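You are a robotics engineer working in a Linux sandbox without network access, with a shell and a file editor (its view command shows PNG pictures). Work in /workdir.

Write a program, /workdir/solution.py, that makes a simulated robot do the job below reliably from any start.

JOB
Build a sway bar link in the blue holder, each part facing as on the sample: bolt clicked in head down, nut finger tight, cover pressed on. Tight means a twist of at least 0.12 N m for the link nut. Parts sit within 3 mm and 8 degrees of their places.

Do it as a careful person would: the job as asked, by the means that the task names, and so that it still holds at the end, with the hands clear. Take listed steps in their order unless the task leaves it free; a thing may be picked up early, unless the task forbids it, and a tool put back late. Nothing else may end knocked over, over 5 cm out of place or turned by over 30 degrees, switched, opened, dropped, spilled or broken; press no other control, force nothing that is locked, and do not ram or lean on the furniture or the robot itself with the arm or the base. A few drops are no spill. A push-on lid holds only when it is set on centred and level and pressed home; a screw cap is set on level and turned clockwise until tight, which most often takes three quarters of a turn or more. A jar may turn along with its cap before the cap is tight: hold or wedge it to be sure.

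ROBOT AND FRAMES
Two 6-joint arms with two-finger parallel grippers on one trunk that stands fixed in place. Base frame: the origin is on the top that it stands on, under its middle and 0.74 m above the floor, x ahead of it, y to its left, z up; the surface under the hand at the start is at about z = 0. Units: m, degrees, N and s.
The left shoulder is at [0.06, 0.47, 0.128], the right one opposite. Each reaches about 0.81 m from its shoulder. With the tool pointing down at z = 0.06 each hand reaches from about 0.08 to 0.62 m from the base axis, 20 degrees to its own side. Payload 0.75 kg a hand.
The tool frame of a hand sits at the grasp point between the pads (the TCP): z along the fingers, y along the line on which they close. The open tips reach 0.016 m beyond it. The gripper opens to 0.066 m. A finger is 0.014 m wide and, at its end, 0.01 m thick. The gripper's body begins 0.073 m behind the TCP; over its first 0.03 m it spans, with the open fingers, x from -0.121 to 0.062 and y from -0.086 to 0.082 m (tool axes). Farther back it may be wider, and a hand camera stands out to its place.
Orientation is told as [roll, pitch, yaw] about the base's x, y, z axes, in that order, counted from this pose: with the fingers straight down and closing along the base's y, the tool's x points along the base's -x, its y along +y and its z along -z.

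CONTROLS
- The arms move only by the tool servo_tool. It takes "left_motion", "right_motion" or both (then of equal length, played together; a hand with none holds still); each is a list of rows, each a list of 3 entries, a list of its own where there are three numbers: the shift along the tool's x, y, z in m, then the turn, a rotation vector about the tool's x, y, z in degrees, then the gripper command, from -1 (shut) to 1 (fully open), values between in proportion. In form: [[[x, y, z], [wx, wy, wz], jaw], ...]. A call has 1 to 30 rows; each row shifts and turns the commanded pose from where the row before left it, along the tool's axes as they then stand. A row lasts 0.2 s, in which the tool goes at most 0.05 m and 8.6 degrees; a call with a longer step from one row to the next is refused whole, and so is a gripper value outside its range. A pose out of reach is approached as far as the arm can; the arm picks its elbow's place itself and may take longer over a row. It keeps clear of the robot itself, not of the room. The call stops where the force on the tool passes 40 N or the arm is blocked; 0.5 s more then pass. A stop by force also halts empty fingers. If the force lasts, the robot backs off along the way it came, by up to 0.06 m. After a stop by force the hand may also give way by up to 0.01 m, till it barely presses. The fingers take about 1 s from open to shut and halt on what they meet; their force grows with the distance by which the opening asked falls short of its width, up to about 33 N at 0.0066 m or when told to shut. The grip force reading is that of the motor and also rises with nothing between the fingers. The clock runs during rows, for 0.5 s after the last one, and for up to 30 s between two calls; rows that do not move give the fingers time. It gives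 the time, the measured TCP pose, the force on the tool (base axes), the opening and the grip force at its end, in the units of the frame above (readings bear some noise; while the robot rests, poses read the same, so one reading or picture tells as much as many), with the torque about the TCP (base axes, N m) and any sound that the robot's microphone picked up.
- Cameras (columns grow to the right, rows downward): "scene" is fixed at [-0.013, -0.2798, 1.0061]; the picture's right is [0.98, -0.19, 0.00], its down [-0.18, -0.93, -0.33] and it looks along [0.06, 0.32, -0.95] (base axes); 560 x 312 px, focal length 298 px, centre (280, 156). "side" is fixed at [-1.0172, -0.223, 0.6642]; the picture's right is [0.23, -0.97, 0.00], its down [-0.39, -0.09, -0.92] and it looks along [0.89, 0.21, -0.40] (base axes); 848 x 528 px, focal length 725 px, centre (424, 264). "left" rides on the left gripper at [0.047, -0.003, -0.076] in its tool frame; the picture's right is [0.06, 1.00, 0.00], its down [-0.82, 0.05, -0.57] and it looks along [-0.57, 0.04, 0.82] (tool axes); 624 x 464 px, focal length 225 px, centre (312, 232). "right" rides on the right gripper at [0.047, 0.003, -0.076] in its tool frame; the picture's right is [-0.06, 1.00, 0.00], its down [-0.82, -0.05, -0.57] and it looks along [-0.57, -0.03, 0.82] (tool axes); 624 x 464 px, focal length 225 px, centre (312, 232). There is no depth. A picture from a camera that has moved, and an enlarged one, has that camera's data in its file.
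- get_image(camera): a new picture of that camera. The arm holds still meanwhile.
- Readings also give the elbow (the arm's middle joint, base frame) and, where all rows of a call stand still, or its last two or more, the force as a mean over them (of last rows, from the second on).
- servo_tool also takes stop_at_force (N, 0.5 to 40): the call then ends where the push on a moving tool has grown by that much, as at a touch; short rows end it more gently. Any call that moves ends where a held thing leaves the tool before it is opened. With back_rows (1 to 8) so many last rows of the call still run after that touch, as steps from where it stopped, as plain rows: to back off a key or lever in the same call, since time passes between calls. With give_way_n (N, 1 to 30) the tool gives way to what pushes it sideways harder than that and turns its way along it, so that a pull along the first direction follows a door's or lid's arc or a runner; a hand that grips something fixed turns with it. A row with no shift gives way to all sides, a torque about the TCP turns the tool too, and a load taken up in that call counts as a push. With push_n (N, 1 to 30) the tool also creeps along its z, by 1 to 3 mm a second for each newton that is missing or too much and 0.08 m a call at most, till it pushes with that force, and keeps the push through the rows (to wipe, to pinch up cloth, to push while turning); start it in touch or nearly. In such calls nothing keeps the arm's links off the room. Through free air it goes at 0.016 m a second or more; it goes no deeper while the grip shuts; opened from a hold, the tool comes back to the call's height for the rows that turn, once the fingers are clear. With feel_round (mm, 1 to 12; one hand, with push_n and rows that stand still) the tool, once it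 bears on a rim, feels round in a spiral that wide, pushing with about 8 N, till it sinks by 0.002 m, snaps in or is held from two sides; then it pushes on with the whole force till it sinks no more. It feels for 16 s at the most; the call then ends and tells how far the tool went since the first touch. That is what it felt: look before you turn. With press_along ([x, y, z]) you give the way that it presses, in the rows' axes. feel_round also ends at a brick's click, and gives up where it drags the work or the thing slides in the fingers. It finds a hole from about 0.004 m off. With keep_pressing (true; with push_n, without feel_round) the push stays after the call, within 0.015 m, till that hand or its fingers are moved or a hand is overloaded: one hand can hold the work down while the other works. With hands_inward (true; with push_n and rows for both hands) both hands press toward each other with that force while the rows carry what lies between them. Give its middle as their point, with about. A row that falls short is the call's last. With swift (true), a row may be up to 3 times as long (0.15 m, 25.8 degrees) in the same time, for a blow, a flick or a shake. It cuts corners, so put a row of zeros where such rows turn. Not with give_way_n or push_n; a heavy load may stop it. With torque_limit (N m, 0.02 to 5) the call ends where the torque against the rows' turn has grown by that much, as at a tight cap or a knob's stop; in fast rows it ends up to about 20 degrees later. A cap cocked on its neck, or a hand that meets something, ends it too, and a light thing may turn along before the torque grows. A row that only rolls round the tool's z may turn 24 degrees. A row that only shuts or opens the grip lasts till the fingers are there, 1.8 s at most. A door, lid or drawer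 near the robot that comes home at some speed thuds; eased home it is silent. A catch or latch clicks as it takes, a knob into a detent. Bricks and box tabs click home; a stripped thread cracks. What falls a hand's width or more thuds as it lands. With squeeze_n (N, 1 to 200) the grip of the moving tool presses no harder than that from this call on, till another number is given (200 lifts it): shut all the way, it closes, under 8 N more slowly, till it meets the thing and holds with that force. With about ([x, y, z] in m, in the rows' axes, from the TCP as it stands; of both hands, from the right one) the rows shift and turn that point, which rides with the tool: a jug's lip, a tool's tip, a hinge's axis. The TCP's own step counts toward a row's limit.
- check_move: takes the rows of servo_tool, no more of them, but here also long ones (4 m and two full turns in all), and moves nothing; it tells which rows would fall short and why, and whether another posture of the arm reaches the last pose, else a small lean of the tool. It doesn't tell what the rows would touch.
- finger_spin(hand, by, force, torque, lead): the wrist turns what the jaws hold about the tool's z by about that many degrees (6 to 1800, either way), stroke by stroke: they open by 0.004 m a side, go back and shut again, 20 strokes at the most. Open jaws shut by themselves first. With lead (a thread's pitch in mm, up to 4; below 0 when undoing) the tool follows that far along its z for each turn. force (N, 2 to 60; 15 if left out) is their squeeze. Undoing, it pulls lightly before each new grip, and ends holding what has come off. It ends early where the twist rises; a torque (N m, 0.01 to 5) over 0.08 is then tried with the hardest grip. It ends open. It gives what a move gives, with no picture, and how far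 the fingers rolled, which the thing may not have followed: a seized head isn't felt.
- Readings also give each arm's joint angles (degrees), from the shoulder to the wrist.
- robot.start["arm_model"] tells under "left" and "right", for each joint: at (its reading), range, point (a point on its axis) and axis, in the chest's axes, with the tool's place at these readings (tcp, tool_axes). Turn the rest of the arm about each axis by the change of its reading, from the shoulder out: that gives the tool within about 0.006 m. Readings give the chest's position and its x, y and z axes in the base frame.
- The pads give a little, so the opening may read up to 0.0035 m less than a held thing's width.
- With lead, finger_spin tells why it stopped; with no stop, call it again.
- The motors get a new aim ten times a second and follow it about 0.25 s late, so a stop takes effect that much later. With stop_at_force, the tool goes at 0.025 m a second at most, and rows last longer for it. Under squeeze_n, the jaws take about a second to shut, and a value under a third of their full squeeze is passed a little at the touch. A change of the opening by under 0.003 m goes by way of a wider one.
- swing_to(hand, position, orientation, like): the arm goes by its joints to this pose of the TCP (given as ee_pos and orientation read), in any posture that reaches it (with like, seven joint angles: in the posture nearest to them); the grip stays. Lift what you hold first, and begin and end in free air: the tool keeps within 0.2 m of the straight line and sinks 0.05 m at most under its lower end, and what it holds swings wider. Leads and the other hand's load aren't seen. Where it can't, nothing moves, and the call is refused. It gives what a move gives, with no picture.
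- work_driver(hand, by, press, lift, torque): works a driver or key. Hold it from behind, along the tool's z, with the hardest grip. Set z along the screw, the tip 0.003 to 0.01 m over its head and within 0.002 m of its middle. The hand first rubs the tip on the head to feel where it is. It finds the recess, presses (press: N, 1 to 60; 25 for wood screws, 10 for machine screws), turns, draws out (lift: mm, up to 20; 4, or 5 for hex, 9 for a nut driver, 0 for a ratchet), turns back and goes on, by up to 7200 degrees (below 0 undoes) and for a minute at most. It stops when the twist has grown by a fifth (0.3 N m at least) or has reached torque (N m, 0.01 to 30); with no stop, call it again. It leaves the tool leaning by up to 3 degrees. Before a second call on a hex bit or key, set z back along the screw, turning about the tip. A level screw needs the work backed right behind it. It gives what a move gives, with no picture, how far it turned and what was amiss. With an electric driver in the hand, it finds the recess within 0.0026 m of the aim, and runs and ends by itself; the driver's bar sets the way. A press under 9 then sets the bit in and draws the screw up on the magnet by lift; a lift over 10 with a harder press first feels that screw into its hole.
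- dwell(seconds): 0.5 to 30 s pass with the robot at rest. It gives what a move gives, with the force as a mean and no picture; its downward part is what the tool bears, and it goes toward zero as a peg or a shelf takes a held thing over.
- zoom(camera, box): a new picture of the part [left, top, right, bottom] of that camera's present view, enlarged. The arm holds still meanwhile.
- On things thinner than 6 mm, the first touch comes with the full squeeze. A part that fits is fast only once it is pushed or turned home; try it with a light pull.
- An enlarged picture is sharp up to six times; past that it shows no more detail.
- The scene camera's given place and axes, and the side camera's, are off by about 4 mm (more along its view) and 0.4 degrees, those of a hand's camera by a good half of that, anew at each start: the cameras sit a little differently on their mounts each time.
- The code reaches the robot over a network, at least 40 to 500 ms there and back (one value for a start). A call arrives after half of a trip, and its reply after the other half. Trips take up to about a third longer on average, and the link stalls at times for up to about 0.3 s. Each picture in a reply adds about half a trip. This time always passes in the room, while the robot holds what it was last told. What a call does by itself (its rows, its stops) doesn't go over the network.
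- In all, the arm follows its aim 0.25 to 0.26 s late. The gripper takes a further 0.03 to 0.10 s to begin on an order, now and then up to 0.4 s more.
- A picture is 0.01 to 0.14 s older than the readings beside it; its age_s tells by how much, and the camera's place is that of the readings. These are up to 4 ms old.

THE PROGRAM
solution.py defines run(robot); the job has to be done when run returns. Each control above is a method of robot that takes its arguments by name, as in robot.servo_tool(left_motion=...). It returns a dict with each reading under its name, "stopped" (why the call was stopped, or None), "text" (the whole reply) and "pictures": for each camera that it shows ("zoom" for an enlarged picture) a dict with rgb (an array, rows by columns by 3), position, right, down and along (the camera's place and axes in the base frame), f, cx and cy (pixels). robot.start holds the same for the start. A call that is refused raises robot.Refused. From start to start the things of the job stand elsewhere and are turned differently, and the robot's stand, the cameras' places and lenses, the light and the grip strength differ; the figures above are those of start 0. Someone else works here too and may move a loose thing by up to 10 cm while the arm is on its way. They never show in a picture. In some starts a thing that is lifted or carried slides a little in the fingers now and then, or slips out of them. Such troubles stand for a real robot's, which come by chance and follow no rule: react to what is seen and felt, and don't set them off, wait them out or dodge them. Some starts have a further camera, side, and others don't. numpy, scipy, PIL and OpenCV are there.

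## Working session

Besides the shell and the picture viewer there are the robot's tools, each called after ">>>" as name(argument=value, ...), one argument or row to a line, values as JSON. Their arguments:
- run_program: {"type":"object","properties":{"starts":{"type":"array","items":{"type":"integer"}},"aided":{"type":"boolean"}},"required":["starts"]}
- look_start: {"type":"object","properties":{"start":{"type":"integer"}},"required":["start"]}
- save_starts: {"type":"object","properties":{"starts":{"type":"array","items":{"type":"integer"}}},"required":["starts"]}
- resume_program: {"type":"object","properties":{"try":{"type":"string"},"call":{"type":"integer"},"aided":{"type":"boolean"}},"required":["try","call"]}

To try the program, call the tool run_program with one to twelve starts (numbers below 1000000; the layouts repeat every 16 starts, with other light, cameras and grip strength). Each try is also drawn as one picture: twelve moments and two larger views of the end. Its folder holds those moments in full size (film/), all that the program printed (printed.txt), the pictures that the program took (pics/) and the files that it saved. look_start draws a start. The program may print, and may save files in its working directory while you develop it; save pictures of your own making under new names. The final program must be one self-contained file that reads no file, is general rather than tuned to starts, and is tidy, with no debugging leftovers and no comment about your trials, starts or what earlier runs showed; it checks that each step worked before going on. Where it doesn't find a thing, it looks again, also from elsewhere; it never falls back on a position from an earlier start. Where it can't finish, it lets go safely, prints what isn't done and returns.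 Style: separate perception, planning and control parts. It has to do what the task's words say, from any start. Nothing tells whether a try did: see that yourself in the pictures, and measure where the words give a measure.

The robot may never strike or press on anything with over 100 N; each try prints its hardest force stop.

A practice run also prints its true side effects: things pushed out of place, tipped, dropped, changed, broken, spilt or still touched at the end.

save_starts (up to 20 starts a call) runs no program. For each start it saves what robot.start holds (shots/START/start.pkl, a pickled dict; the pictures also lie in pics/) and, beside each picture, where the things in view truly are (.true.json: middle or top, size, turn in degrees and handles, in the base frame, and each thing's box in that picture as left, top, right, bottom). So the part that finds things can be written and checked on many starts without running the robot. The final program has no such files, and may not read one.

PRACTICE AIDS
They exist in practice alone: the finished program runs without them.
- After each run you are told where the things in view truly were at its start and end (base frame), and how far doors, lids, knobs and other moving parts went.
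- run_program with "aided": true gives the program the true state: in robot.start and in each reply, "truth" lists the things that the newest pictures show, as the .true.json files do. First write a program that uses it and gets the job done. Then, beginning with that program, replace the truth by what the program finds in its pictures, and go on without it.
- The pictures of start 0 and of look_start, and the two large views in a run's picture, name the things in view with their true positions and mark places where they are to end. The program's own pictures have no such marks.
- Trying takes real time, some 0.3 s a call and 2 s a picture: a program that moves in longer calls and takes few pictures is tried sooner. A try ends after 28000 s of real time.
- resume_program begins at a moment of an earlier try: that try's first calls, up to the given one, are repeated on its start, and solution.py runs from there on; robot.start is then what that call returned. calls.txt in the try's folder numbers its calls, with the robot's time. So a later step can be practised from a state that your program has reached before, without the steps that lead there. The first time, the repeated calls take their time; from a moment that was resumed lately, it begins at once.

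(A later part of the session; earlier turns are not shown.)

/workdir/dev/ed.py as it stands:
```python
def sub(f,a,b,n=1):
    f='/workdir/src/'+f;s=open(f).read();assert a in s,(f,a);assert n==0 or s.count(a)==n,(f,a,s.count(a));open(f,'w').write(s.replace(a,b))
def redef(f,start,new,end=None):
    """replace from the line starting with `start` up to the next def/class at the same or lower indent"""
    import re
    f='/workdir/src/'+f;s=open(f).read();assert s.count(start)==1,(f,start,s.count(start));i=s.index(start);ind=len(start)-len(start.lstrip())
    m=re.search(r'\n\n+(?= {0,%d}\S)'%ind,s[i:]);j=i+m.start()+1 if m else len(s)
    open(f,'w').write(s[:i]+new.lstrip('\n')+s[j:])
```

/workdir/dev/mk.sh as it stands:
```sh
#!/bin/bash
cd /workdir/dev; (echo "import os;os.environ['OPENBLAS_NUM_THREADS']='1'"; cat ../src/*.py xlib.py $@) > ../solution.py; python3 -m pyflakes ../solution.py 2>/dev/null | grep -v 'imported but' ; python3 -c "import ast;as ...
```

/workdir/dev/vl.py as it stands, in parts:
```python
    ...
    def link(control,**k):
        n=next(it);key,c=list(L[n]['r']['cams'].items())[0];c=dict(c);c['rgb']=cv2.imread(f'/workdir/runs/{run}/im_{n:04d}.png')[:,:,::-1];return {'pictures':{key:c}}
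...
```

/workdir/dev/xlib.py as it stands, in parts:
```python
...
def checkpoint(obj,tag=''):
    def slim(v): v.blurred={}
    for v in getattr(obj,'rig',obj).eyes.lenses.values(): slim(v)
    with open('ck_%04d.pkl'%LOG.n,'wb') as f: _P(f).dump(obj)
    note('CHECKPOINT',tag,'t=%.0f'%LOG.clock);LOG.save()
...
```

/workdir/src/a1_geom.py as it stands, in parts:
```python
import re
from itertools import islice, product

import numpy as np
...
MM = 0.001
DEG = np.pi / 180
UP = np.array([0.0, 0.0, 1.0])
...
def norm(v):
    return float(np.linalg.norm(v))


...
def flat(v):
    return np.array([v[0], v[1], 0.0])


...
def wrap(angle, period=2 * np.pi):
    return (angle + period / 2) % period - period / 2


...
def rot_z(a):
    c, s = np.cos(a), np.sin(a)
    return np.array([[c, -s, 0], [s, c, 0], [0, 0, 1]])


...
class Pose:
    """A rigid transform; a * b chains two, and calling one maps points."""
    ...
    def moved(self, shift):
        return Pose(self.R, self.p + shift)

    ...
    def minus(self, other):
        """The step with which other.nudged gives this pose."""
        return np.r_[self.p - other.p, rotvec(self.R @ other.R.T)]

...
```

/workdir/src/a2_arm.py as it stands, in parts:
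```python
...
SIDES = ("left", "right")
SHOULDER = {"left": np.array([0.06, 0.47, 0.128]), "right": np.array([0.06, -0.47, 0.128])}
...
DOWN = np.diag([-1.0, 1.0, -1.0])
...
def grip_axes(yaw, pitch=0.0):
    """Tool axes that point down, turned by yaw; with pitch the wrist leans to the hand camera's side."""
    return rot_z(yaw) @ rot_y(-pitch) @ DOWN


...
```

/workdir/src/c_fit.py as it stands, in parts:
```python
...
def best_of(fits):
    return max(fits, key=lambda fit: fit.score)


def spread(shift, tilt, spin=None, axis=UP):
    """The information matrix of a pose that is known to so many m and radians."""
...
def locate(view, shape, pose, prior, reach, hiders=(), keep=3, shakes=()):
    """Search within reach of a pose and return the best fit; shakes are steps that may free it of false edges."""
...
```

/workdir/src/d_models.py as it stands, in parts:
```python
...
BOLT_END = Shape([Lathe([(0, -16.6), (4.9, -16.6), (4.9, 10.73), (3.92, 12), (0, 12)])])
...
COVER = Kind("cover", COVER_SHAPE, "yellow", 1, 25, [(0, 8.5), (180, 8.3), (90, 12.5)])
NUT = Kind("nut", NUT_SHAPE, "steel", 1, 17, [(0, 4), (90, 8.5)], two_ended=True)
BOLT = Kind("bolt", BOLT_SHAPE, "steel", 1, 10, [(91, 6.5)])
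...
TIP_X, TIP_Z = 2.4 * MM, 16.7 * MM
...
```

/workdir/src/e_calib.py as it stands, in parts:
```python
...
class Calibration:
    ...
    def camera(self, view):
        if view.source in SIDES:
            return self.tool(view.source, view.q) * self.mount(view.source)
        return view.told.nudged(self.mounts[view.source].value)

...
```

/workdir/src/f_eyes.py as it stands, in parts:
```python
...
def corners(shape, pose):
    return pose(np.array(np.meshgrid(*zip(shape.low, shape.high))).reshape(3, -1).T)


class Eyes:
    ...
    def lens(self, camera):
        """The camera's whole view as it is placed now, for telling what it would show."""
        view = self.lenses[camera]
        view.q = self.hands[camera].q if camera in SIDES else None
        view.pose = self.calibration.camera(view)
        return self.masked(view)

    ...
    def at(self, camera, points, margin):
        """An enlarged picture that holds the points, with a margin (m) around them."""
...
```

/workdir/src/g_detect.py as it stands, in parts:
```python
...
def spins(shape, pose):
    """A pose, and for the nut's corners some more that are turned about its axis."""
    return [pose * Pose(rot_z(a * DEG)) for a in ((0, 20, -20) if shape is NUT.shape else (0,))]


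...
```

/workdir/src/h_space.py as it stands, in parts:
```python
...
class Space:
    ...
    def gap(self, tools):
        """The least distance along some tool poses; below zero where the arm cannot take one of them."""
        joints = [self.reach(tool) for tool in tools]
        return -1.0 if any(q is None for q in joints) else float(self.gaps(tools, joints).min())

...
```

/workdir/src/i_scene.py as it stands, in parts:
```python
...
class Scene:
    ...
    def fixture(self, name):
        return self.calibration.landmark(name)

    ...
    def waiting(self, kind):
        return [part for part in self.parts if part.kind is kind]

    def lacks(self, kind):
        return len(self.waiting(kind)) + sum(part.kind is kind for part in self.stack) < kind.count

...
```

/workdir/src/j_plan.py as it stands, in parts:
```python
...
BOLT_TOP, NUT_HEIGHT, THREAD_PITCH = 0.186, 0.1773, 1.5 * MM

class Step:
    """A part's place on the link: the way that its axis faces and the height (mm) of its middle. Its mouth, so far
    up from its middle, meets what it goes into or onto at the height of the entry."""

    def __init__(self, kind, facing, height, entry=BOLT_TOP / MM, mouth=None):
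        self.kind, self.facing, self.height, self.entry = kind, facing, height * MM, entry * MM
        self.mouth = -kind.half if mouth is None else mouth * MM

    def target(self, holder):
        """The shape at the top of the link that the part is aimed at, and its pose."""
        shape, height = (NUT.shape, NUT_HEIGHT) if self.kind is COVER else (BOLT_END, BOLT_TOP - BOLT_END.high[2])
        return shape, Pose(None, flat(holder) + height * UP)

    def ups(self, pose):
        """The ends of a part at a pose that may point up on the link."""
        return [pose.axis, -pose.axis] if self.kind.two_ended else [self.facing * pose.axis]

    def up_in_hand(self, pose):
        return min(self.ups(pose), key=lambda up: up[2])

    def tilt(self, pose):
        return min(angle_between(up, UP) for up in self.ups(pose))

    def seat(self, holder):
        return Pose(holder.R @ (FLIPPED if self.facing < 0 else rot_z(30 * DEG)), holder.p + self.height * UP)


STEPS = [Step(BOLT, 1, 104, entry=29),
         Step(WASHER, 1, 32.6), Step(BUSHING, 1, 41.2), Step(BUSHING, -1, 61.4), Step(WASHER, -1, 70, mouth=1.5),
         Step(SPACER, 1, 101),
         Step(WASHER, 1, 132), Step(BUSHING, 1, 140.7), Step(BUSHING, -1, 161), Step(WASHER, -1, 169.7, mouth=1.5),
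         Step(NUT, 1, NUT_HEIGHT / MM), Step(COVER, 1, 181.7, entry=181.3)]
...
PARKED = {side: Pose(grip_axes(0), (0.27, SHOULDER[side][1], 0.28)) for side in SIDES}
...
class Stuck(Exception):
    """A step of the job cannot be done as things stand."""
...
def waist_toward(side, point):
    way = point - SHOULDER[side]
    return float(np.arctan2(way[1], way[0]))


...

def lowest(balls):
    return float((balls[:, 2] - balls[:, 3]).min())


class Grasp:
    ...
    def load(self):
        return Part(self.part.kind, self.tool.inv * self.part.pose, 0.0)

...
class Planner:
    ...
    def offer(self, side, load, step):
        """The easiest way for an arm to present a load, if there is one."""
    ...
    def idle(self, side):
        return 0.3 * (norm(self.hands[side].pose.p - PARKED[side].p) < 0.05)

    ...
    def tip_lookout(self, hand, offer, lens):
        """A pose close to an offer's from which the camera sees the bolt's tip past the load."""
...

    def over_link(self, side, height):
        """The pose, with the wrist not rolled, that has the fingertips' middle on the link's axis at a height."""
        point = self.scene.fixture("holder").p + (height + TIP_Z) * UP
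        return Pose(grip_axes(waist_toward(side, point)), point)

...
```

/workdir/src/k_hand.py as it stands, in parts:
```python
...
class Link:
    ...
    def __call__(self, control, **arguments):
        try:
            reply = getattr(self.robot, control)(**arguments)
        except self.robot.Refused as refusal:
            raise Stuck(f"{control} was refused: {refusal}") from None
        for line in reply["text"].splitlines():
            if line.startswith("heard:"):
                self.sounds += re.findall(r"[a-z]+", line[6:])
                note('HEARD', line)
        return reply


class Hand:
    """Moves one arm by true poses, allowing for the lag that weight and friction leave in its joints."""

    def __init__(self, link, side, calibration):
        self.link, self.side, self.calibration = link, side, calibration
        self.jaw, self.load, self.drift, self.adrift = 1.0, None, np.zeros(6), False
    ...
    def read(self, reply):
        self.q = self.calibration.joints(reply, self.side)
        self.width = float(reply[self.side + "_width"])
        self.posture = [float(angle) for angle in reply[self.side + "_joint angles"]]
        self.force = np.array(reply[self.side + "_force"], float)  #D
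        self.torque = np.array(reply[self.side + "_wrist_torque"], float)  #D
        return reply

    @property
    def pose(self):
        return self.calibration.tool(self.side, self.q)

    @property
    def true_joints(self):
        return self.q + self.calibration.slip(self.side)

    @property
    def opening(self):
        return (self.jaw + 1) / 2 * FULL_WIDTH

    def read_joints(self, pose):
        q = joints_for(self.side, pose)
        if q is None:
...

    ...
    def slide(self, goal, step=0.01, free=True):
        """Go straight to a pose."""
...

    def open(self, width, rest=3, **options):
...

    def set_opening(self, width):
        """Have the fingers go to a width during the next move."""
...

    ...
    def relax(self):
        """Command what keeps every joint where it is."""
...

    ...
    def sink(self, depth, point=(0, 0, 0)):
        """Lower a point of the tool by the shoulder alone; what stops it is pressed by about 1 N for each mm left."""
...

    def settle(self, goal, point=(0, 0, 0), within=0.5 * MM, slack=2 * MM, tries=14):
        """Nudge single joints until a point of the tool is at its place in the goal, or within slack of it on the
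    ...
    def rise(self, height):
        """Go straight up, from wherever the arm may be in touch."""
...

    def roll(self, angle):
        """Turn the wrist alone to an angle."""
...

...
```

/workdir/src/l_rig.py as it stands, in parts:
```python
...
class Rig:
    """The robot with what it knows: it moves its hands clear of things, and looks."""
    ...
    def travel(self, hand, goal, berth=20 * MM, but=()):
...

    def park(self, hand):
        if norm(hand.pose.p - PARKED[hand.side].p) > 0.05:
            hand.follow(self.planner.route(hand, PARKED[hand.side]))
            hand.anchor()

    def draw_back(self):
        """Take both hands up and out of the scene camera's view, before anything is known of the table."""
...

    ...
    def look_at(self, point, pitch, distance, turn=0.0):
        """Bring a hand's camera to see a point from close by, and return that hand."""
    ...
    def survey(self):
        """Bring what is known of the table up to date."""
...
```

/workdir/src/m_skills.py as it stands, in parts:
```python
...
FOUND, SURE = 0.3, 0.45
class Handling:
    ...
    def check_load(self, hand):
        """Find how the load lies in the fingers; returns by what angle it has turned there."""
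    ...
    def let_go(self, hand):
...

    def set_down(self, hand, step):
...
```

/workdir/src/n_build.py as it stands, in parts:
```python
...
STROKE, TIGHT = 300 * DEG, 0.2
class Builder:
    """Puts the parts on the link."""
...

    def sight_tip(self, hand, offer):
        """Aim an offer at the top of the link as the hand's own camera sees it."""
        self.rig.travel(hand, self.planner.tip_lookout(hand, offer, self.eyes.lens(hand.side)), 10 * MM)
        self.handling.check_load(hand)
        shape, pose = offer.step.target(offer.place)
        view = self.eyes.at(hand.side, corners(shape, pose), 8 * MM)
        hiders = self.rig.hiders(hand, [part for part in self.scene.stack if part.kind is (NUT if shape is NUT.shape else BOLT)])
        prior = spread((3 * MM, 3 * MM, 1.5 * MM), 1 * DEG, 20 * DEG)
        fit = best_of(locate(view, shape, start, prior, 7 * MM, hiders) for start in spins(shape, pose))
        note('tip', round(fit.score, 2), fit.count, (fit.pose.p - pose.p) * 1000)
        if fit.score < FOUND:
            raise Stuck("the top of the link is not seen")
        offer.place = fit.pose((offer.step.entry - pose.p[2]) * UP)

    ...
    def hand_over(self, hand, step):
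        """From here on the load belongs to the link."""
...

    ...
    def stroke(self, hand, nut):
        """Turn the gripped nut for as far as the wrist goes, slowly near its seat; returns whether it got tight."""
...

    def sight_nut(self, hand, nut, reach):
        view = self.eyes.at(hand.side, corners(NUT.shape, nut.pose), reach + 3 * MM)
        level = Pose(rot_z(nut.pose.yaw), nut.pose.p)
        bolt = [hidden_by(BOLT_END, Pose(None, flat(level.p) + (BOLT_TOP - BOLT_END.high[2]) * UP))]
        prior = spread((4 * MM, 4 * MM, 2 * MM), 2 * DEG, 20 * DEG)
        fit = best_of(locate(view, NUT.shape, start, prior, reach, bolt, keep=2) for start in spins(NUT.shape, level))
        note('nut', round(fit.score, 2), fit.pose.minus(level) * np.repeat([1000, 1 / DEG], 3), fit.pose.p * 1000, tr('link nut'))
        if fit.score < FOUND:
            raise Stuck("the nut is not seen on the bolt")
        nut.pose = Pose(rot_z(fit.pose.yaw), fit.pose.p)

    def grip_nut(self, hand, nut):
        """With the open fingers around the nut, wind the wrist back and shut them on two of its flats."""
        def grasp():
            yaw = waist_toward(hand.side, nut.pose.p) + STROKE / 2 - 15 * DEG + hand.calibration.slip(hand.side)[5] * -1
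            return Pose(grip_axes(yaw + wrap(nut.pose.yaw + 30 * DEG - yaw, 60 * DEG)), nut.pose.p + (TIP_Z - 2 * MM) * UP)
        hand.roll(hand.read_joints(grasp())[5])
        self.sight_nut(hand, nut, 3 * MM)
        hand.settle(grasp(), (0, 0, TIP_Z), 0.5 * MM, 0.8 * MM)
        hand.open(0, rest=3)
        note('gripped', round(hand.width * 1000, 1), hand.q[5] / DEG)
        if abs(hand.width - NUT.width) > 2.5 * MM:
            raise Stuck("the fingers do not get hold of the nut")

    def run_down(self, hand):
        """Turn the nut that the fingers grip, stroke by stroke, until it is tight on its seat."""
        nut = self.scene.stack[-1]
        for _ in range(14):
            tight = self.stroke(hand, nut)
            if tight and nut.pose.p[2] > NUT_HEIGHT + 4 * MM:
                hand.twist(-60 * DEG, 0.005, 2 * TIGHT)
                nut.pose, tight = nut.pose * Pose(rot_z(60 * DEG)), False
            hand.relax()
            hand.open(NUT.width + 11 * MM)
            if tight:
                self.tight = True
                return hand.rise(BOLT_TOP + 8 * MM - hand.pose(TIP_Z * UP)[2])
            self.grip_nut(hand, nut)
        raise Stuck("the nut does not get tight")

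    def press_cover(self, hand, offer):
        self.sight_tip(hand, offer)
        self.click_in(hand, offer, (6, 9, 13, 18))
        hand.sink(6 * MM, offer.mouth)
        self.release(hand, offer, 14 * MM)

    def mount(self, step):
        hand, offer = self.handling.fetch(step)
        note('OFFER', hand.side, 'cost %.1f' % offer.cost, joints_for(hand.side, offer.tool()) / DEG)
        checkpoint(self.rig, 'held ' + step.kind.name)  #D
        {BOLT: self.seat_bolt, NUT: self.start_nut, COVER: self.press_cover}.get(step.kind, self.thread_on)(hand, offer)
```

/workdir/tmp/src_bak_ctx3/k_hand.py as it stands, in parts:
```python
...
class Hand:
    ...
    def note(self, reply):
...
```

```bash
cd /workdir/dev; cp -r ../src ../tmp/src_bak_ctx6; cat > /tmp/e1.py <<'EOF'
import sys; sys.path.insert(0,'/workdir/dev')
from ed import *
sub('k_hand.py','''        return reply


class Hand:''','''        return reply

    def latched(self, since=0):
        """Whether the last catch that was heard, from a count of sounds on, snapped in rather than popped out."""
        return [sound for sound in self.sounds[since:] if sound in ("snap", "pop")][-1:] == ["snap"]


class Hand:''')
redef('j_plan.py','    def over_link(self','''
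    def over_link(self, height):
        """The nearer arm, and its pose with the wrist not rolled and the fingertips on the link's axis at a height."""
        point = self.scene.fixture("holder").p + (height + TIP_Z) * UP
        side = min(SIDES, key=lambda side: norm(point - SHOULDER[side]))
        return side, Pose(grip_axes(waist_toward(side, point)), point)

    def way_out(self, hand):
        """How far a hand has to go straight up to be clear of everything."""
        space, heights = self.space(hand.side, load=hand.load), np.arange(0, 0.14, 0.005)
        gaps = [min(space.gap([hand.pose.moved(height * UP)]), 12 * MM) for height in heights]
        return heights[np.argmax(gaps)]
''')
sub('j_plan.py','''def lowest(balls):''','''def nut_grasp(nut, yaw):
    """The pose, turned by about yaw, that has the fingers on two flats of the nut on the bolt."""
    return Pose(grip_axes(yaw + wrap(nut.yaw + 30 * DEG - yaw, 60 * DEG)), nut.p + (TIP_Z - 2 * MM) * UP)


def lowest(balls):''')
sub('j_plan.py','''    def target(self, holder):
        """The shape at the top of the link that the part is aimed at, and its pose."""
        shape, height = (NUT.shape, NUT_HEIGHT) if self.kind is COVER else (BOLT_END, BOLT_TOP - BOLT_END.high[2])
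        return shape, Pose(None, flat(holder) + height * UP)
''','''    def target(self, point):
        """The shape at the top of the link that the part is aimed at, and its pose over a point."""
        return (NUT.shape, Pose(None, flat(point) + NUT_HEIGHT * UP)) if self.kind is COVER else (BOLT_END, bolt_end(point))
''')
sub('j_plan.py','''class Step:''','''def bolt_end(point):
    return Pose(None, flat(point) + (BOLT_TOP - BOLT_END.high[2]) * UP)


class Step:''')
redef('n_build.py','    def sight_tip(self','''
    def sight(self, hand, shape, pose, reach):
        """Fit a piece of the link in a picture from a hand's camera."""
        view = self.eyes.at(hand.side, corners(shape, pose), reach + 2 * MM)
        own = [part for part in self.scene.stack if part.kind.shape is (BOLT.shape if shape is BOLT_END else shape)][-1:]
        hiders = self.rig.hiders(hand, own)
        prior = spread((3 * MM, 3 * MM, 1.5 * MM), 1.5 * DEG, 20 * DEG)
        fit = best_of(locate(view, shape, start, prior, reach, hiders) for start in spins(shape, pose))
        note('sight', round(fit.score, 2), fit.count, fit.pose.minus(pose) * np.repeat([1000, 1 / DEG], 3), fit.pose.p * 1000)
        return fit

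    def sight_top(self, hand, shape, pose, reach=7 * MM):
        fit = self.sight(hand, shape, pose, reach)
        if fit.score < FOUND:
            raise Stuck("the top of the link is not seen")
        return Pose(rot_z(fit.pose.yaw), fit.pose.p)

    def sight_tip(self, hand, offer):
        """Aim an offer at the top of the link as the hand's own camera sees it."""
        self.rig.travel(hand, self.planner.tip_lookout(hand, offer, self.eyes.lens(hand.side)), 10 * MM)
        self.handling.check_load(hand)
        shape, pose = offer.step.target(offer.place)
        offer.place = self.sight_top(hand, shape, pose)((offer.step.entry - pose.p[2]) * UP)
''')
redef('n_build.py','    def sight_nut(self','''
    def reach_over(self, shape, pose):
        """Bring an empty hand over a piece at the top of the link; returns it, and where its camera sees the piece."""
        side, tool = self.planner.over_link(BOLT_TOP + 16 * MM)
        hand = self.rig.hands[side]
        hand.set_opening(NUT.width + 11 * MM)
        self.rig.travel(hand, tool, 10 * MM)
        pose = self.sight_top(hand, shape, pose)
        hand.settle(tool.moved(flat(pose.p - tool.p)), TIP_Z * UP)
        return hand, pose
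''')
redef('n_build.py','    def grip_nut(self','''
    def grip_nut(self, hand, nut):
        """With the open fingers around the nut, wind the wrist back and shut them on two of its flats."""
        grasp = nut_grasp(nut.pose, waist_toward(hand.side, nut.pose.p) + STROKE / 2 - 20 * DEG)
        hand.roll(hand.read_joints(grasp)[5])
        nut.pose = self.sight_top(hand, NUT.shape, Pose(rot_z(nut.pose.yaw), nut.pose.p), 3 * MM)
        hand.settle(nut_grasp(nut.pose, Pose(grasp.R @ DOWN).yaw), TIP_Z * UP, 0.5 * MM, 0.8 * MM)
        hand.open(0, rest=3)
        note('gripped', round(hand.width * 1000, 1), hand.q[5] / DEG)
        if abs(hand.width - NUT.width) > 2.5 * MM:
            raise Stuck("the fingers do not get hold of the nut")
''')
redef('n_build.py','    def run_down(self','''
    def run_down(self, hand):
        """Turn the nut that the fingers grip, stroke by stroke, until it is tight on its seat."""
        nut = self.scene.stack[-1]
        for _ in range(14):
            stopped = self.stroke(hand, nut)
            self.tight = stopped and nut.pose.p[2] < NUT_HEIGHT + 4 * MM
            hand.relax()
            hand.open(NUT.width + 11 * MM)
            if self.tight:
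                return hand.rise(self.planner.way_out(hand))
            self.grip_nut(hand, nut)
        raise Stuck("the nut does not get tight")

    def resume_nut(self):
        nut = self.scene.stack[-1]
        hand, nut.pose = self.reach_over(NUT.shape, Pose(None, nut.pose.p))
        hand.slide(nut_grasp(nut.pose, Pose(hand.pose.R @ DOWN).yaw))
        self.grip_nut(hand, nut)
        self.run_down(hand)
''')
sub('n_build.py','''    def mount(self, step):''','''    def push_home(self, step):
        """Press on a mounted part with the fingertips; on a ring, they straddle the bolt."""
        seat = step.seat(self.scene.fixture("holder"))
        hand, _ = self.reach_over(*((COVER.shape, seat) if step.kind is COVER else (BOLT_END, bolt_end(seat.p))))
        hand.open({BOLT: 0, COVER: 10 * MM}.get(step.kind, 14 * MM))
        start = hand.pose
        room = start(TIP_Z * UP)[2] - max(step.height + step.kind.half, BOLT_TOP - 0.05)
        for depth in np.arange(room, 0, -10 * MM)[::-1]:
            hand.slide(start.moved(-depth * UP), free=False)
            if hand.pose.p[2] > start.p[2] - depth + 5 * MM:
                break
        hand.sink(10 * MM, TIP_Z * UP)
        hand.slide(start, free=False)

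    def back_off(self, hand, step):
        """Free a hand from where a step broke off; a ring that is on the bolt stays there."""
        if hand.load and hand.width < hand.load.kind.width - 5 * MM:
            hand.load = None
        if hand.load and step.kind not in (BOLT, NUT, COVER):
            place = hand.pose(hand.load.pose.p) - self.scene.fixture("holder").p
            if norm(flat(place)) < 8 * MM and place[2] + step.mouth < BOLT_TOP - 7 * MM:
                self.hand_over(hand, step)
        if hand.load is None and hand.opening < hand.width:
            self.handling.let_go(hand)
        hand.rise(self.planner.way_out(hand))

    def mount(self, step):''')
EOF
python3 /tmp/e1.py
cat > ../src/o_job.py <<'EOF'


# ======================================================================
# Control: the job
# ======================================================================

TRIES = 8


class Job:
    """Works through the steps, checks each, and gets over what goes wrong on the way."""

    def __init__(self, robot):
        self.rig = Rig(robot)
        self.scene, self.builder, self.done = self.rig.scene, Builder(self.rig), 0

    def is_seated(self, step):
        """Whether the newest part of the link is seen in its place, from one of a few sides."""
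        seat = step.seat(self.scene.fixture("holder"))
        shape, pose = (BOLT_END, bolt_end(seat.p)) if step.kind is BOLT else (step.kind.shape, seat)
        for turn in np.array([0, 60, -60]) * DEG:
            fit = self.builder.sight(self.rig.look_at(pose.p, 25 * DEG, 0.1, turn), shape, pose, 6 * MM)
            if fit.score > 0.4 and abs(fit.pose.p[2] - pose.p[2]) < 4 * MM:
                return True
        return False

    def confirm(self, step):
        """Make sure that a mounted part sits in its place; one that has come off is taken from the record."""
        if self.is_seated(step):
            return
        part = self.scene.stack[-1]
        part.misses += 1
        self.rig.survey()
        if not self.scene.lacks(step.kind):
            self.scene.stack.pop()
            self.builder.tight &= step.kind is not NUT
            raise Stuck(f"the {step.kind.name} has come off the link")
        if step.kind is not NUT:
            self.builder.push_home(step)
        if not self.is_seated(step):
            raise Stuck(f"the {step.kind.name} is not seen in its place")

    def work(self, step):
        if len(self.scene.stack) == self.done:
            self.builder.mount(step)
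        if step.kind is NUT and not self.builder.tight:
            self.builder.resume_nut()
        self.confirm(step)
        self.scene.stack[-1].misses = 0
        if not self.rig.link.latched():
            self.builder.push_home(step if step.kind is COVER else STEPS[0])
            if not self.rig.link.latched():
                raise Stuck("a part has popped out and does not click in again")

    def recover(self, failures):
        """Get the hands free, and look again; a part that keeps failing is set down, to be grasped anew."""
        step = STEPS[self.done]
        for hand in self.rig.hands.values():
            if hand.adrift or not self.rig.is_parked(hand):
                self.builder.back_off(hand, step)
            if hand.load and failures % 3 == 0 and step.kind is not BOLT:
                return self.builder.handling.set_down(hand, step)
        if self.scene.parts and not any(hand.load for hand in self.rig.hands.values()):
            self.rig.survey()

    def persist(self, action, *arguments, tries=TRIES):
        for failures in range(tries):
            try:
                if failures:
                    self.recover(failures)
                return action(*arguments)
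            except Stuck as trouble:
                note('TROUBLE', trouble)
                if failures == tries - 1:
                    raise
                print(f"Trying again: {trouble}.")

    def build(self):
        self.rig.draw_back()
        self.persist(self.rig.get_bearings, tries=3)
        while self.done < len(STEPS):
            checkpoint(self, 'step %d' % self.done)  #D
            self.persist(self.work, STEPS[self.done])
            self.done += 1

    def withdraw(self):
        """Set down whatever is still held, and take the hands away from the work."""
        step = STEPS[min(self.done, len(STEPS) - 1)]
        for hand in self.rig.hands.values():
            for action in (self.builder.back_off, self.builder.handling.set_down):
                with suppress(Stuck):
                    if hand.load or action == self.builder.back_off and not self.rig.is_parked(hand):
                        action(hand, step)
            with suppress(Stuck):
                self.rig.park(hand)


def main(robot):
    job = Job(robot)
    try:
        job.build()
        print("The link is built: bolt clicked in, nut tight, cover pressed on.")
    except Stuck as trouble:
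        print(f"Stopped, because {trouble}. Not done:", ", ".join(step.kind.name for step in STEPS[job.done:]))
    job.withdraw()
EOF
cat > /tmp/e2.py <<'EOF'
import sys; sys.path.insert(0,'/workdir/dev')
from ed import *
sub('a1_geom.py','import re\n','import re\nfrom contextlib import suppress\n')
sub('l_rig.py','''    def park(self, hand):
        if norm(hand.pose.p - PARKED[hand.side].p) > 0.05:''','''    def park(self, hand):
        if not hand.parked:''')
sub('j_plan.py','''        return 0.3 * (norm(self.hands[side].pose.p - PARKED[side].p) < 0.05)''','''        return 0.3 * self.hands[side].parked''')
sub('k_hand.py','''    @property
    def opening(self):''','''    @property
    def parked(self):
        return norm(self.pose.p - PARKED[self.side].p) < 0.05

    @property
    def opening(self):''')
sub('o_job.py','self.rig.is_parked(hand)','hand.parked',0)
sub('i_scene.py','''        return len(self.waiting(kind)) + sum(part.kind is kind for part in self.stack) < kind.count''','''        return len(self.waiting(kind)) + sum(part.kind is kind and not part.misses for part in self.stack) < kind.count''')
EOF
python3 /tmp/e2.py; echo "quiet()" > y5.py; ./mk.sh y5.py; python3 -c "import vl"
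```

```text
(no output)
```

>>> run_program(
  starts=[81,83,86,88],
)

```text
start 81: the program ran to its end; ended at 1182 s after 585 calls; force stops 0; side effects: none; picture: runs/031_start81/film.png
truly, at the start (base frame, m): dished washer middle [0.177, -0.175, 0.023], turned 97.0 degrees; red bushing middle [-0.013, -0.219, 0.01], turned -97.0 degrees; red bushing middle [0.151, 0.164, 0.029], turned 92.0 degrees; dished washer middle [0.018, 0.223, 0.018], turned 92.0 degrees; black spacer middle [0.151, -0.088, 0.028], turned 28.0 degrees; dished washer middle [0.086, 0.161, 0.023], turned 92.0 degrees; red bushing middle [0.008, 0.307, 0.01], turned 73.0 degrees; red bushing middle [0.112, -0.183, 0.029], turned 97.0 degrees; dished washer middle [0.249, -0.231, 0.018], turned 97.0 degrees; long link bolt middle [0.121, -0.248, 0.091], turned 97.0 degrees; link nut middle [0.148, 0.229, 0.023], turned 92.0 degrees; yellow nut cover middle [0.222, 0.051, 0.009], turned 139.0 degrees; bolt board middle [0.181, -0.21, 0.017], turned 97.0 degrees; nut board middle [0.084, 0.196, 0.013], turned 92.0 degrees
truly, at the end (base frame, m): dished washer middle [0.129, 0.0, 0.132], turned 116.0 degrees; red bushing middle [0.13, 0.0, 0.141], turned -135.0 degrees; red bushing middle [0.13, 0.0, 0.062], turned 77.0 degrees; dished washer middle [0.13, 0.001, 0.07], turned 103.0 degrees; black spacer middle [0.13, 0.0, 0.101], turned 31.0 degrees; dished washer middle [0.13, 0.0, 0.032], turned 69.0 degrees; red bushing middle [0.13, 0.0, 0.041], turned -133.0 degrees; red bushing middle [0.131, 0.0, 0.161], turned 90.0 degrees; dished washer middle [0.13, 0.0, 0.17], turned 119.0 degrees; long link bolt middle [0.13, 0.0, 0.104], turned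 91.0 degrees; link nut middle [0.13, 0.0, 0.178], turned 104.0 degrees; yellow nut cover middle [0.283, 0.116, 0.009], turned 144.0 degrees; bolt board middle [0.18, -0.211, 0.017], turned 98.0 degrees; nut board middle [0.084, 0.197, 0.013], turned 93.0 degrees
Trying again: a cover is not where it was seen.
Trying again: no cover is found.
Trying again: no cover is found.
Trying again: no cover is found.
Trying again: no cover is found.
Trying again: no cover is found.
Trying again: no cover is found.
Stopped, because no cover is found. Not done: cover

start 83: the program ran to its end; ended at 1095 s after 522 calls; force stops 0; side effects: none; picture: runs/031_start83/film.png
truly, at the start (base frame, m): dished washer middle [0.197, -0.151, 0.023], turned 77.0 degrees; red bushing middle [0.153, -0.316, 0.01], turned -149.0 degrees; red bushing middle [0.251, 0.193, 0.029], turned 97.0 degrees; dished washer middle [0.115, 0.242, 0.018], turned 97.0 degrees; black spacer middle [-0.003, -0.195, 0.028], turned -174.0 degrees; dished washer middle [0.187, 0.185, 0.023], turned 97.0 degrees; red bushing middle [0.297, 0.276, 0.01], turned 24.0 degrees; red bushing middle [0.134, -0.137, 0.029], turned 77.0 degrees; dished washer middle [0.247, -0.228, 0.018], turned 77.0 degrees; long link bolt middle [0.12, -0.2, 0.091], turned 77.0 degrees; link nut middle [0.244, 0.257, 0.023], turned 97.0 degrees; yellow nut cover middle [0.031, 0.301, 0.009], turned -62.0 degrees; nut board middle [0.183, 0.22, 0.013], turned 97.0 degrees; bolt board middle [0.19, -0.185, 0.017], turned 77.0 degrees
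truly, at the end (base frame, m): dished washer middle [0.13, 0.001, 0.032], turned 78.0 degrees; red bushing middle [0.13, 0.0, 0.141], turned -12.0 degrees; red bushing middle [0.13, 0.0, 0.161], turned 60.0 degrees; dished washer middle [0.131, 0.0, 0.17], turned 85.0 degrees; black spacer middle [0.13, -0.001, 0.101], turned 162.0 degrees; dished washer middle [0.13, 0.0, 0.132], turned 66.0 degrees; red bushing middle [0.13, 0.0, 0.041], turned -31.0 degrees; red bushing middle [0.13, 0.0, 0.062], turned 76.0 degrees; dished washer middle [0.13, 0.001, 0.07], turned 109.0 degrees; long link bolt middle [0.13, 0.0, 0.104], turned 90.0 degrees; link nut middle [0.13, 0.0, 0.178], turned 104.0 degrees; yellow nut cover middle [-0.03, 0.327, 0.009], turned -60.0 degrees; nut board middle [0.182, 0.221, 0.013], turned 97.0 degrees; bolt board middle [0.188, -0.187, 0.017], turned 78.0 degrees
Trying again: a cover is not where it was seen.
Trying again: no cover is found.
Trying again: no cover is found.
Trying again: no cover is found.
Trying again: no cover is found.
Trying again: no cover is found.
Trying again: no cover is found.
Stopped, because no cover is found. Not done: cover

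start 86: the program ran to its end; ended at 592 s after 332 calls; force stops 0; side effects: none; picture: runs/031_start86/film.png
truly, at the start (base frame, m): dished washer middle [0.152, 0.252, 0.023], turned -72.0 degrees; red bushing middle [0.092, 0.324, 0.019], turned 157.0 degrees; red bushing middle [0.1, -0.074, 0.029], turned -95.0 degrees; dished washer middle [0.223, -0.151, 0.018], turned -95.0 degrees; black spacer middle [0.133, 0.02, 0.036], turned -49.0 degrees; dished washer middle [0.164, -0.08, 0.023], turned -95.0 degrees; red bushing middle [0.039, -0.249, 0.01], turned -164.0 degrees; red bushing middle [0.214, 0.271, 0.029], turned -72.0 degrees; dished washer middle [0.071, 0.294, 0.018], turned -72.0 degrees; long link bolt middle [0.194, 0.333, 0.091], turned -72.0 degrees; link nut middle [0.094, -0.139, 0.023], turned -95.0 degrees; yellow nut cover middle [-0.022, -0.108, 0.009], turned -88.0 degrees; sample link middle [0.34, -0.04, 0.094], turned -90.0 degrees; sample sign middle [0.34, -0.165, 0.023], turned -90.0 degrees; nut board middle [0.161, -0.115, 0.013], turned -95.0 degrees; bolt board middle [0.142, 0.285, 0.017], turned -72.0 degrees
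truly, at the end (base frame, m): dished washer middle [0.152, 0.252, 0.023], turned -72.0 degrees; red bushing middle [0.12, 0.05, 0.041], turned 162.0 degrees; red bushing middle [0.12, 0.051, 0.062], turned -78.0 degrees; dished washer middle [0.12, 0.05, 0.071], turned -69.0 degrees; black spacer middle [0.133, 0.02, 0.036], turned -49.0 degrees; dished washer middle [0.119, 0.05, 0.033], turned -125.0 degrees; red bushing middle [0.039, -0.249, 0.01], turned -164.0 degrees; red bushing middle [0.214, 0.272, 0.029], turned -72.0 degrees; dished washer middle [0.07, 0.294, 0.018], turned -72.0 degrees; long link bolt middle [0.12, 0.05, 0.104], turned -90.0 degrees; link nut middle [0.093, -0.138, 0.023], turned -96.0 degrees; yellow nut cover middle [-0.022, -0.108, 0.009], turned -88.0 degrees; washer fluid jug middle [0.54, -0.42, 0.135], turned -82.0 degrees; bolt board middle [0.141, 0.286, 0.017], turned -72.0 degrees; grease tube middle [0.54, 0.41, 0.075], turned -96.0 degrees; sample sign middle [0.34, -0.165, 0.023], turned -90.0 degrees
Trying again: a spacer is not where it was seen.
Trying again: a spacer is not where it was seen.
Trying again: a spacer is not where it was seen.
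Trying again: a spacer is not where it was seen.
Trying again: a spacer is not where it was seen.
Trying again: a spacer is not where it was seen.
Trying again: a spacer is not where it was seen.
Stopped, because a spacer is not where it was seen. Not done: spacer, washer, bushing, bushing, washer, nut, cover

start 88: the program ran to its end; ended at 1125 s after 528 calls; force stops 0; side effects: none; picture: runs/031_start88/film.png
truly, at the start (base frame, m): dished washer middle [0.047, 0.209, 0.023], turned -96.0 degrees; red bushing middle [0.216, -0.016, 0.01], turned 173.0 degrees; red bushing middle [0.047, -0.157, 0.029], turned -81.0 degrees; dished washer middle [0.185, -0.201, 0.018], turned -81.0 degrees; black spacer middle [0.282, 0.077, 0.028], turned 33.0 degrees; dished washer middle [0.111, -0.147, 0.023], turned -81.0 degrees; red bushing middle [0.159, 0.124, 0.01], turned 114.0 degrees; red bushing middle [0.112, 0.202, 0.029], turned -96.0 degrees; dished washer middle [-0.011, 0.28, 0.018], turned -96.0 degrees; long link bolt middle [0.119, 0.266, 0.091], turned -96.0 degrees; link nut middle [0.057, -0.221, 0.023], turned -81.0 degrees; yellow nut cover middle [0.289, -0.134, 0.009], turned 140.0 degrees; washer fluid jug middle [0.54, -0.42, 0.135], turned -82.0 degrees; grease tube middle [0.54, 0.41, 0.075], turned -96.0 degrees; sample sign middle [0.34, -0.165, 0.023], turned -90.0 degrees; bolt board middle [0.051, 0.243, 0.017], turned -96.0 degrees
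truly, at the end (base frame, m): dished washer middle [0.119, 0.05, 0.132], turned -132.0 degrees; red bushing middle [0.12, 0.05, 0.041], turned 154.0 degrees; red bushing middle [0.121, 0.05, 0.062], turned -105.0 degrees; dished washer middle [0.12, 0.05, 0.07], turned -76.0 degrees; black spacer middle [0.12, 0.05, 0.101], turned -4.0 degrees; dished washer middle [0.119, 0.05, 0.032], turned -83.0 degrees; red bushing middle [0.12, 0.05, 0.141], turned 58.0 degrees; red bushing middle [0.119, 0.05, 0.161], turned -146.0 degrees; dished washer middle [0.119, 0.05, 0.17], turned -103.0 degrees; long link bolt middle [0.12, 0.05, 0.104], turned -91.0 degrees; link nut middle [0.12, 0.05, 0.178], turned -154.0 degrees; yellow nut cover middle [0.12, 0.05, 0.183], turned -144.0 degrees; washer fluid jug middle [0.54, -0.42, 0.135], turned -82.0 degrees; grease tube middle [0.54, 0.41, 0.075], turned -96.0 degrees; sample sign middle [0.34, -0.165, 0.023], turned -90.0 degrees; bolt board middle [0.051, 0.243, 0.017], turned -96.0 degrees
The link is built: bolt clicked in, nut tight, cover pressed on.
```

```bash
cd /workdir/runs; sed -n '/CHECKPOINT step 10/,$p' 031_start88/notes.txt | cut -c1-210 | grep -v settled
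```

```text
[371] CHECKPOINT step 10 t=686
[371] TAKE nut ('nut board', 3) right cost 1.4 clearance 7 bite 2.5 axis [ 0.  0. -1.]
[375] refit nut 0.65 [-0.09  0.12  0.33 -0.01 -0.05 -0.18] [  55.93 -222.03   23.33]
[377] refit nut 0.69 [ 0.03 -0.28  0.28 -0.05  0.17  0.08] [  55.96 -222.31   23.61]
[382] gripped 16.5 [0.1  0.   0.22]
[384] load 0.74 [ 0.23 -0.1  -0.08  0.26  0.01 -0.05] [ 0.3  -0.1  14.34] [  0.01  -0.02 -57.3 ]
[384] OFFER right cost 1.4 [ 83.25  38.39  36.55  -0.02 105.06   3.25]
[384] CHECKPOINT held nut t=711
[386] load 0.71 [ 0.01  0.    0.04 -0.    0.01  0.01] [ 0.31 -0.1  14.38] [  0.    -0.02 -57.3 ]
[387] sight 0.72 159 [-0.26 -0.02  0.72 -0.51  0.16  0.04] [121.3   48.7  174.72]
[392] load 0.7 [ 0.02 -0.   -0.02 -0.01  0.04  0.01] [ 0.32 -0.11 14.36] [ -0.04  -0.03 -57.3 ]
[393] sunk [ 0.15 -0.08 -2.51]
[394] rolled back [-2.06 -2.19 -5.23]
[397] stroke False 150.14368603900934 [ 2.73 -0.78 -2.54] [121.99  45.86 182.95] [ 0.25 -0.09 -0.01] 0.0161
[402] sight 0.78 379 [-1.75  1.77  4.16  0.22 -0.32 -0.4 ] [120.24  47.64 187.11]
[405] gripped 16.4 -149.82685786602133
[408] stroke False 149.47678642682433 [ 0.97 -0.51 -1.56] [121.21  47.13 185.55] [ 0.14 -0.01  0.04] 0.0164
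[413] sight 0.76 341 [-0.85  0.57  0.29  0.19 -0.28  0.48] [120.37  47.7  185.85]
[417] gripped 16.4 -149.57366531217917
[420] stroke False 149.5328940427119 [ 0.58 -0.44 -1.84] [120.94  47.26 184.  ] [-0.12 -0.06  0.04] 0.0164
[425] sight 0.79 339 [-0.51  0.3   0.51  0.23 -0.27 -0.82] [120.44  47.56 184.51]
[427] gripped 16.4 -151.2845207599538
[430] stroke False 149.48728500267958 [ 0.59 -0.08 -2.05] [121.03  47.48 182.46] [ 0.24 -0.05 -0.01] 0.0164
[435] sight 0.78 353 [-0.93  0.21  0.7   0.21 -0.26  0.5 ] [120.1   47.69 183.17]
[438] gripped 16.2 -149.63392792031865
[441] stroke False 149.6003558770745 [ 0.65 -0.49 -1.49] [120.75  47.2  181.68] [-0.05 -0.09 -0.03] 0.0162
[446] sight 0.74 349 [-0.34  0.45  0.36  0.16 -0.12 -0.59] [120.41  47.64 182.03]
[451] gripped 16.4 -150.86113864281103
[454] stroke False 149.6303203877622 [ 0.78 -0.35 -2.07] [121.19  47.29 179.97] [ 0.03 -0.13  0.02] 0.0164
[459] sight 0.68 328 [-0.75  0.17  0.71  0.2  -0.14  0.68] [120.44  47.46 180.67]
[461] gripped 16.4 -149.34548782279924
[467] stroke False 150.36960781069777 [ 0.43  0.06 -3.06] [120.87  47.52 177.61] [ 0.19 -0.12 -0.01] 0.0164
[472] sight 0.64 337 [-0.44 -0.16  1.95  0.23 -0.22 -1.23] [120.44  47.36 179.56]
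[479] gripped 16.5 -148.851745870748
[485] STOPPED clock: 1036.5
left_ee_pos: [0.2658, 0.4711, 0.2782]
left_orientation: [0.4, 0.9, -2.0]
left_force: [-0.3, -0.6, -0.3]
left_wrist_torque: [0.0, 0.03, -0.01]
left_width: 0.0657
left_gripper_force: 0.1
left_joint angles: [0.1, -27.5, 0.0, 106.7, -0.4, 101.7, -2.1]
left_elbow: [-0.0267, 0.4697, 0.4232]
right_ee_pos: [0.1167, 0.0512, 0.1897]
right_orientation: [-0.9, 2.4, -64.2]
right_force: [0.1, 1.1,
[485] twist the right arm was stopped: stopped in row 6 (right hand): the torque grew by the amount asked; the commanded pose is now the measured one 147.37074672196093 [ 0.18 -0.21 -0.05] 0.0164
[485] stroke True 147.37074672196093 [ 1.97 -2.36 -1.33] [122.41  45.   178.23] [ 0.18 -0.21 -0.05] 0.0164
[493] sight 0.63 183 [-1.99 -0.4   2.07 -0.84 -0.68 -4.02] [119.56  48.32 179.37]
[493] CHECKPOINT step 11 t=1054
[497] examined cover [ 289.37 -136.77    7.75] [-0.02  0.06  1.  ] -> [ 289.84 -134.66    7.8 ] [0. 0. 1.] [(0.85, 0), (0.36, 7), (0.25, 177), (0.2, 100), (0.17, 4)]
[497] TAKE cover None right cost 1.9 clearance 7 bite 4.0 axis [ 0.17  0.01 -0.99]
[499] refit cover 0.81 [ 0.46 -1.77  0.08  0.2   0.05 -0.  ] [ 290.3  -136.43    7.88]
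[501] refit cover 0.76 [-0.1  -0.32  0.56  0.02  0.03  0.  ] [ 290.2  -136.75    8.44]
[505] gripped 24.4 [-0.33 -0.18 -0.33]
[507] load 0.77 [-0.1  -0.16 -0.4   0.15  0.05 -0.03] [ 1.45 -0.16 11.98] [ -9.56  -0.15 -56.49]
[507] OFFER right cost 1.2 [83.54 27.23 56.77 -0.74 86.42  3.52]
[507] CHECKPOINT held cover t=1081
[509] load 0.8 [ 0.04 -0.    0.04 -0.02 -0.05  0.  ] [ 1.49 -0.16 12.03] [ -9.51  -0.17 -56.5 ]
[510] sight 0.64 273 [-0.46 -0.07  1.52  0.27  0.26 25.92] [121.09  48.66 178.82]
[515] load 0.75 [ 0.02 -0.01 -0.01  0.07  0.03 -0.01] [ 1.51 -0.17 12.02] [ -9.53  -0.1  -56.5 ]
[516] sunk [-0.02  1.41 -7.5 ]
[517] HEARD heard: snap
[517] pressed 6 [ 0.46  0.8  -8.67] [ -1.6 -16.8   1.7]
[525] sight 0.75 268 [-1.66 -2.32  0.85 -0.06 -0.21 -0.  ] [119.89  46.41 182.55]
```

```bash
cd /workdir/runs; for s in 81 83; do sed -n '/CHECKPOINT step 11/,$p' 031_start$s/notes.txt | cut -c1-200 | head -14; echo; done;  sed -n '/CHECKPOINT step 5/,$p' 031_start86/notes.txt | cut -c1-220 | head -24
```

```text
[573] CHECKPOINT step 11 t=1160
[575] examined cover [233.63  48.16   8.37] [-0.14  0.1   0.98] -> [241.36  53.43   7.2 ] [-0.14  0.08  0.99] [(0.03, 9), (0.03, 3), (0.03, 89), (0.03, 90), (0.03, 10)]
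[575] TROUBLE a cover is not where it was seen
[576] TROUBLE no cover is found
[577] TROUBLE no cover is found
[578] TROUBLE no cover is found
[579] TROUBLE no cover is found
[580] TROUBLE no cover is found
[581] TROUBLE no cover is found
[582] TROUBLE no cover is found

[508] CHECKPOINT step 11 t=1066
[510] examined cover [ 24.82 300.85   8.18] [-0.07 -0.19  0.98] -> [ 25.08 297.31   6.23] [0. 0. 1.] [(0.74, 0), (0.38, 8), (0.38, 8), (0.2, 176), (0.41, 8)]
[510] TAKE cover None left cost 1.8 clearance 7 bite 3.4 axis [ 0.15  0.09 -0.98]
[512] refit cover 0.03 [-1.67 -7.65 -5.58 -0.5   0.24  0.04] [ 23.41 289.66   0.65]
[512] TROUBLE a cover is not where it was seen
[513] TROUBLE no cover is found
[514] TROUBLE no cover is found
[515] TROUBLE no cover is found
[516] TROUBLE no cover is found
[517] TROUBLE no cover is found
[518] TROUBLE no cover is found
[519] TROUBLE no cover is found

[229] CHECKPOINT step 5 t=440
[231] examined spacer [136.91  18.52  35.42] [-0.01  0.01  1.  ] -> [137.67  15.29  33.15] [-0.02 -0.03  1.  ] [(0.23, 2), (0.23, 2), (0.19, 1), (0.19, 1), (0.09, 91)]
[231] TROUBLE a spacer is not where it was seen
[243] sample 0.87726974 2.5624478 [ 0.33 -0.03] [ 0.34 -0.04  0.  ] 0.6257632671289506
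[243]    seen spacer [137.28  12.62  35.36] [-0.06  0.09  0.99] 0.38 0.35
[243]    seen spacer [ 344.97 -172.07    7.6 ] [-0.53  0.84 -0.15] 0.35 0.24
[243]    seen spacer [136.19  20.43  35.71] [ 0.03 -0.06  1.  ] 0.4 1.0
[243]    seen spacer [ 327.29 -157.67   27.42] [-0.08  0.04  1.  ] 0.38 0.75
[245] examined spacer [136.19  20.43  35.71] [ 0.03 -0.06  1.  ] -> [136.97  18.61  34.84] [ 0.01 -0.08  1.  ] [(0.27, 0), (0.28, 4), (0.18, 4), (0.17, 6), (0.11, 86)]
[245] TROUBLE a spacer is not where it was seen
[257] sample 0.8849227 2.5481763 [ 0.33 -0.03] [ 0.34 -0.04  0.  ] 0.6273916910950206
[257]    seen spacer [137.57  12.2   35.26] [-0.05  0.08  1.  ] 0.38 0.34
[257]    seen spacer [ 345.01 -171.84    7.46] [-0.54  0.83 -0.13] 0.37 0.24
[257]    seen spacer [127.96  23.88  35.35] [-0.07  0.08  0.99] 0.44 0.6
[257]    seen spacer [136.23  20.37  35.72] [ 0.02 -0.06  1.  ] 0.41 1.0
[257]    seen spacer [ 327.45 -157.7    27.43] [-0.09  0.04  1.  ] 0.38 0.77
[259] examined spacer [136.23  20.37  35.72] [ 0.02 -0.06  1.  ] -> [148.62 -31.18  21.25] [-0.   -0.02  1.  ] [(0.27, 1), (0.26, 4), (0.2, 6), (0.18, 4), (0.1, 82)]
[259] TROUBLE a spacer is not where it was seen
[271] sample 0.88598365 2.5537443 [ 0.33 -0.03] [ 0.34 -0.04  0.  ] 0.6278064053735533
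[271]    seen spacer [137.9   11.74  35.4 ] [-0.04  0.06  1.  ] 0.33 0.32
[271]    seen spacer [ 344.93 -171.95    7.69] [-0.52  0.84 -0.15] 0.35 0.25
[271]    seen spacer [136.15  20.43  35.72] [ 0.03 -0.06  1.  ] 0.4 1.0
[271]    seen spacer [ 327.33 -157.36   27.43] [-0.08  0.03  1.  ] 0.38 0.76
[273] examined spacer [136.15  20.43  35.72] [ 0.03 -0.06  1.  ] -> [147.76 -29.69  22.19] [-0.01  0.02  1.  ] [(0.28, 1), (0.27, 4), (0.19, 2), (0.17, 10), (0.11, 85)]
```

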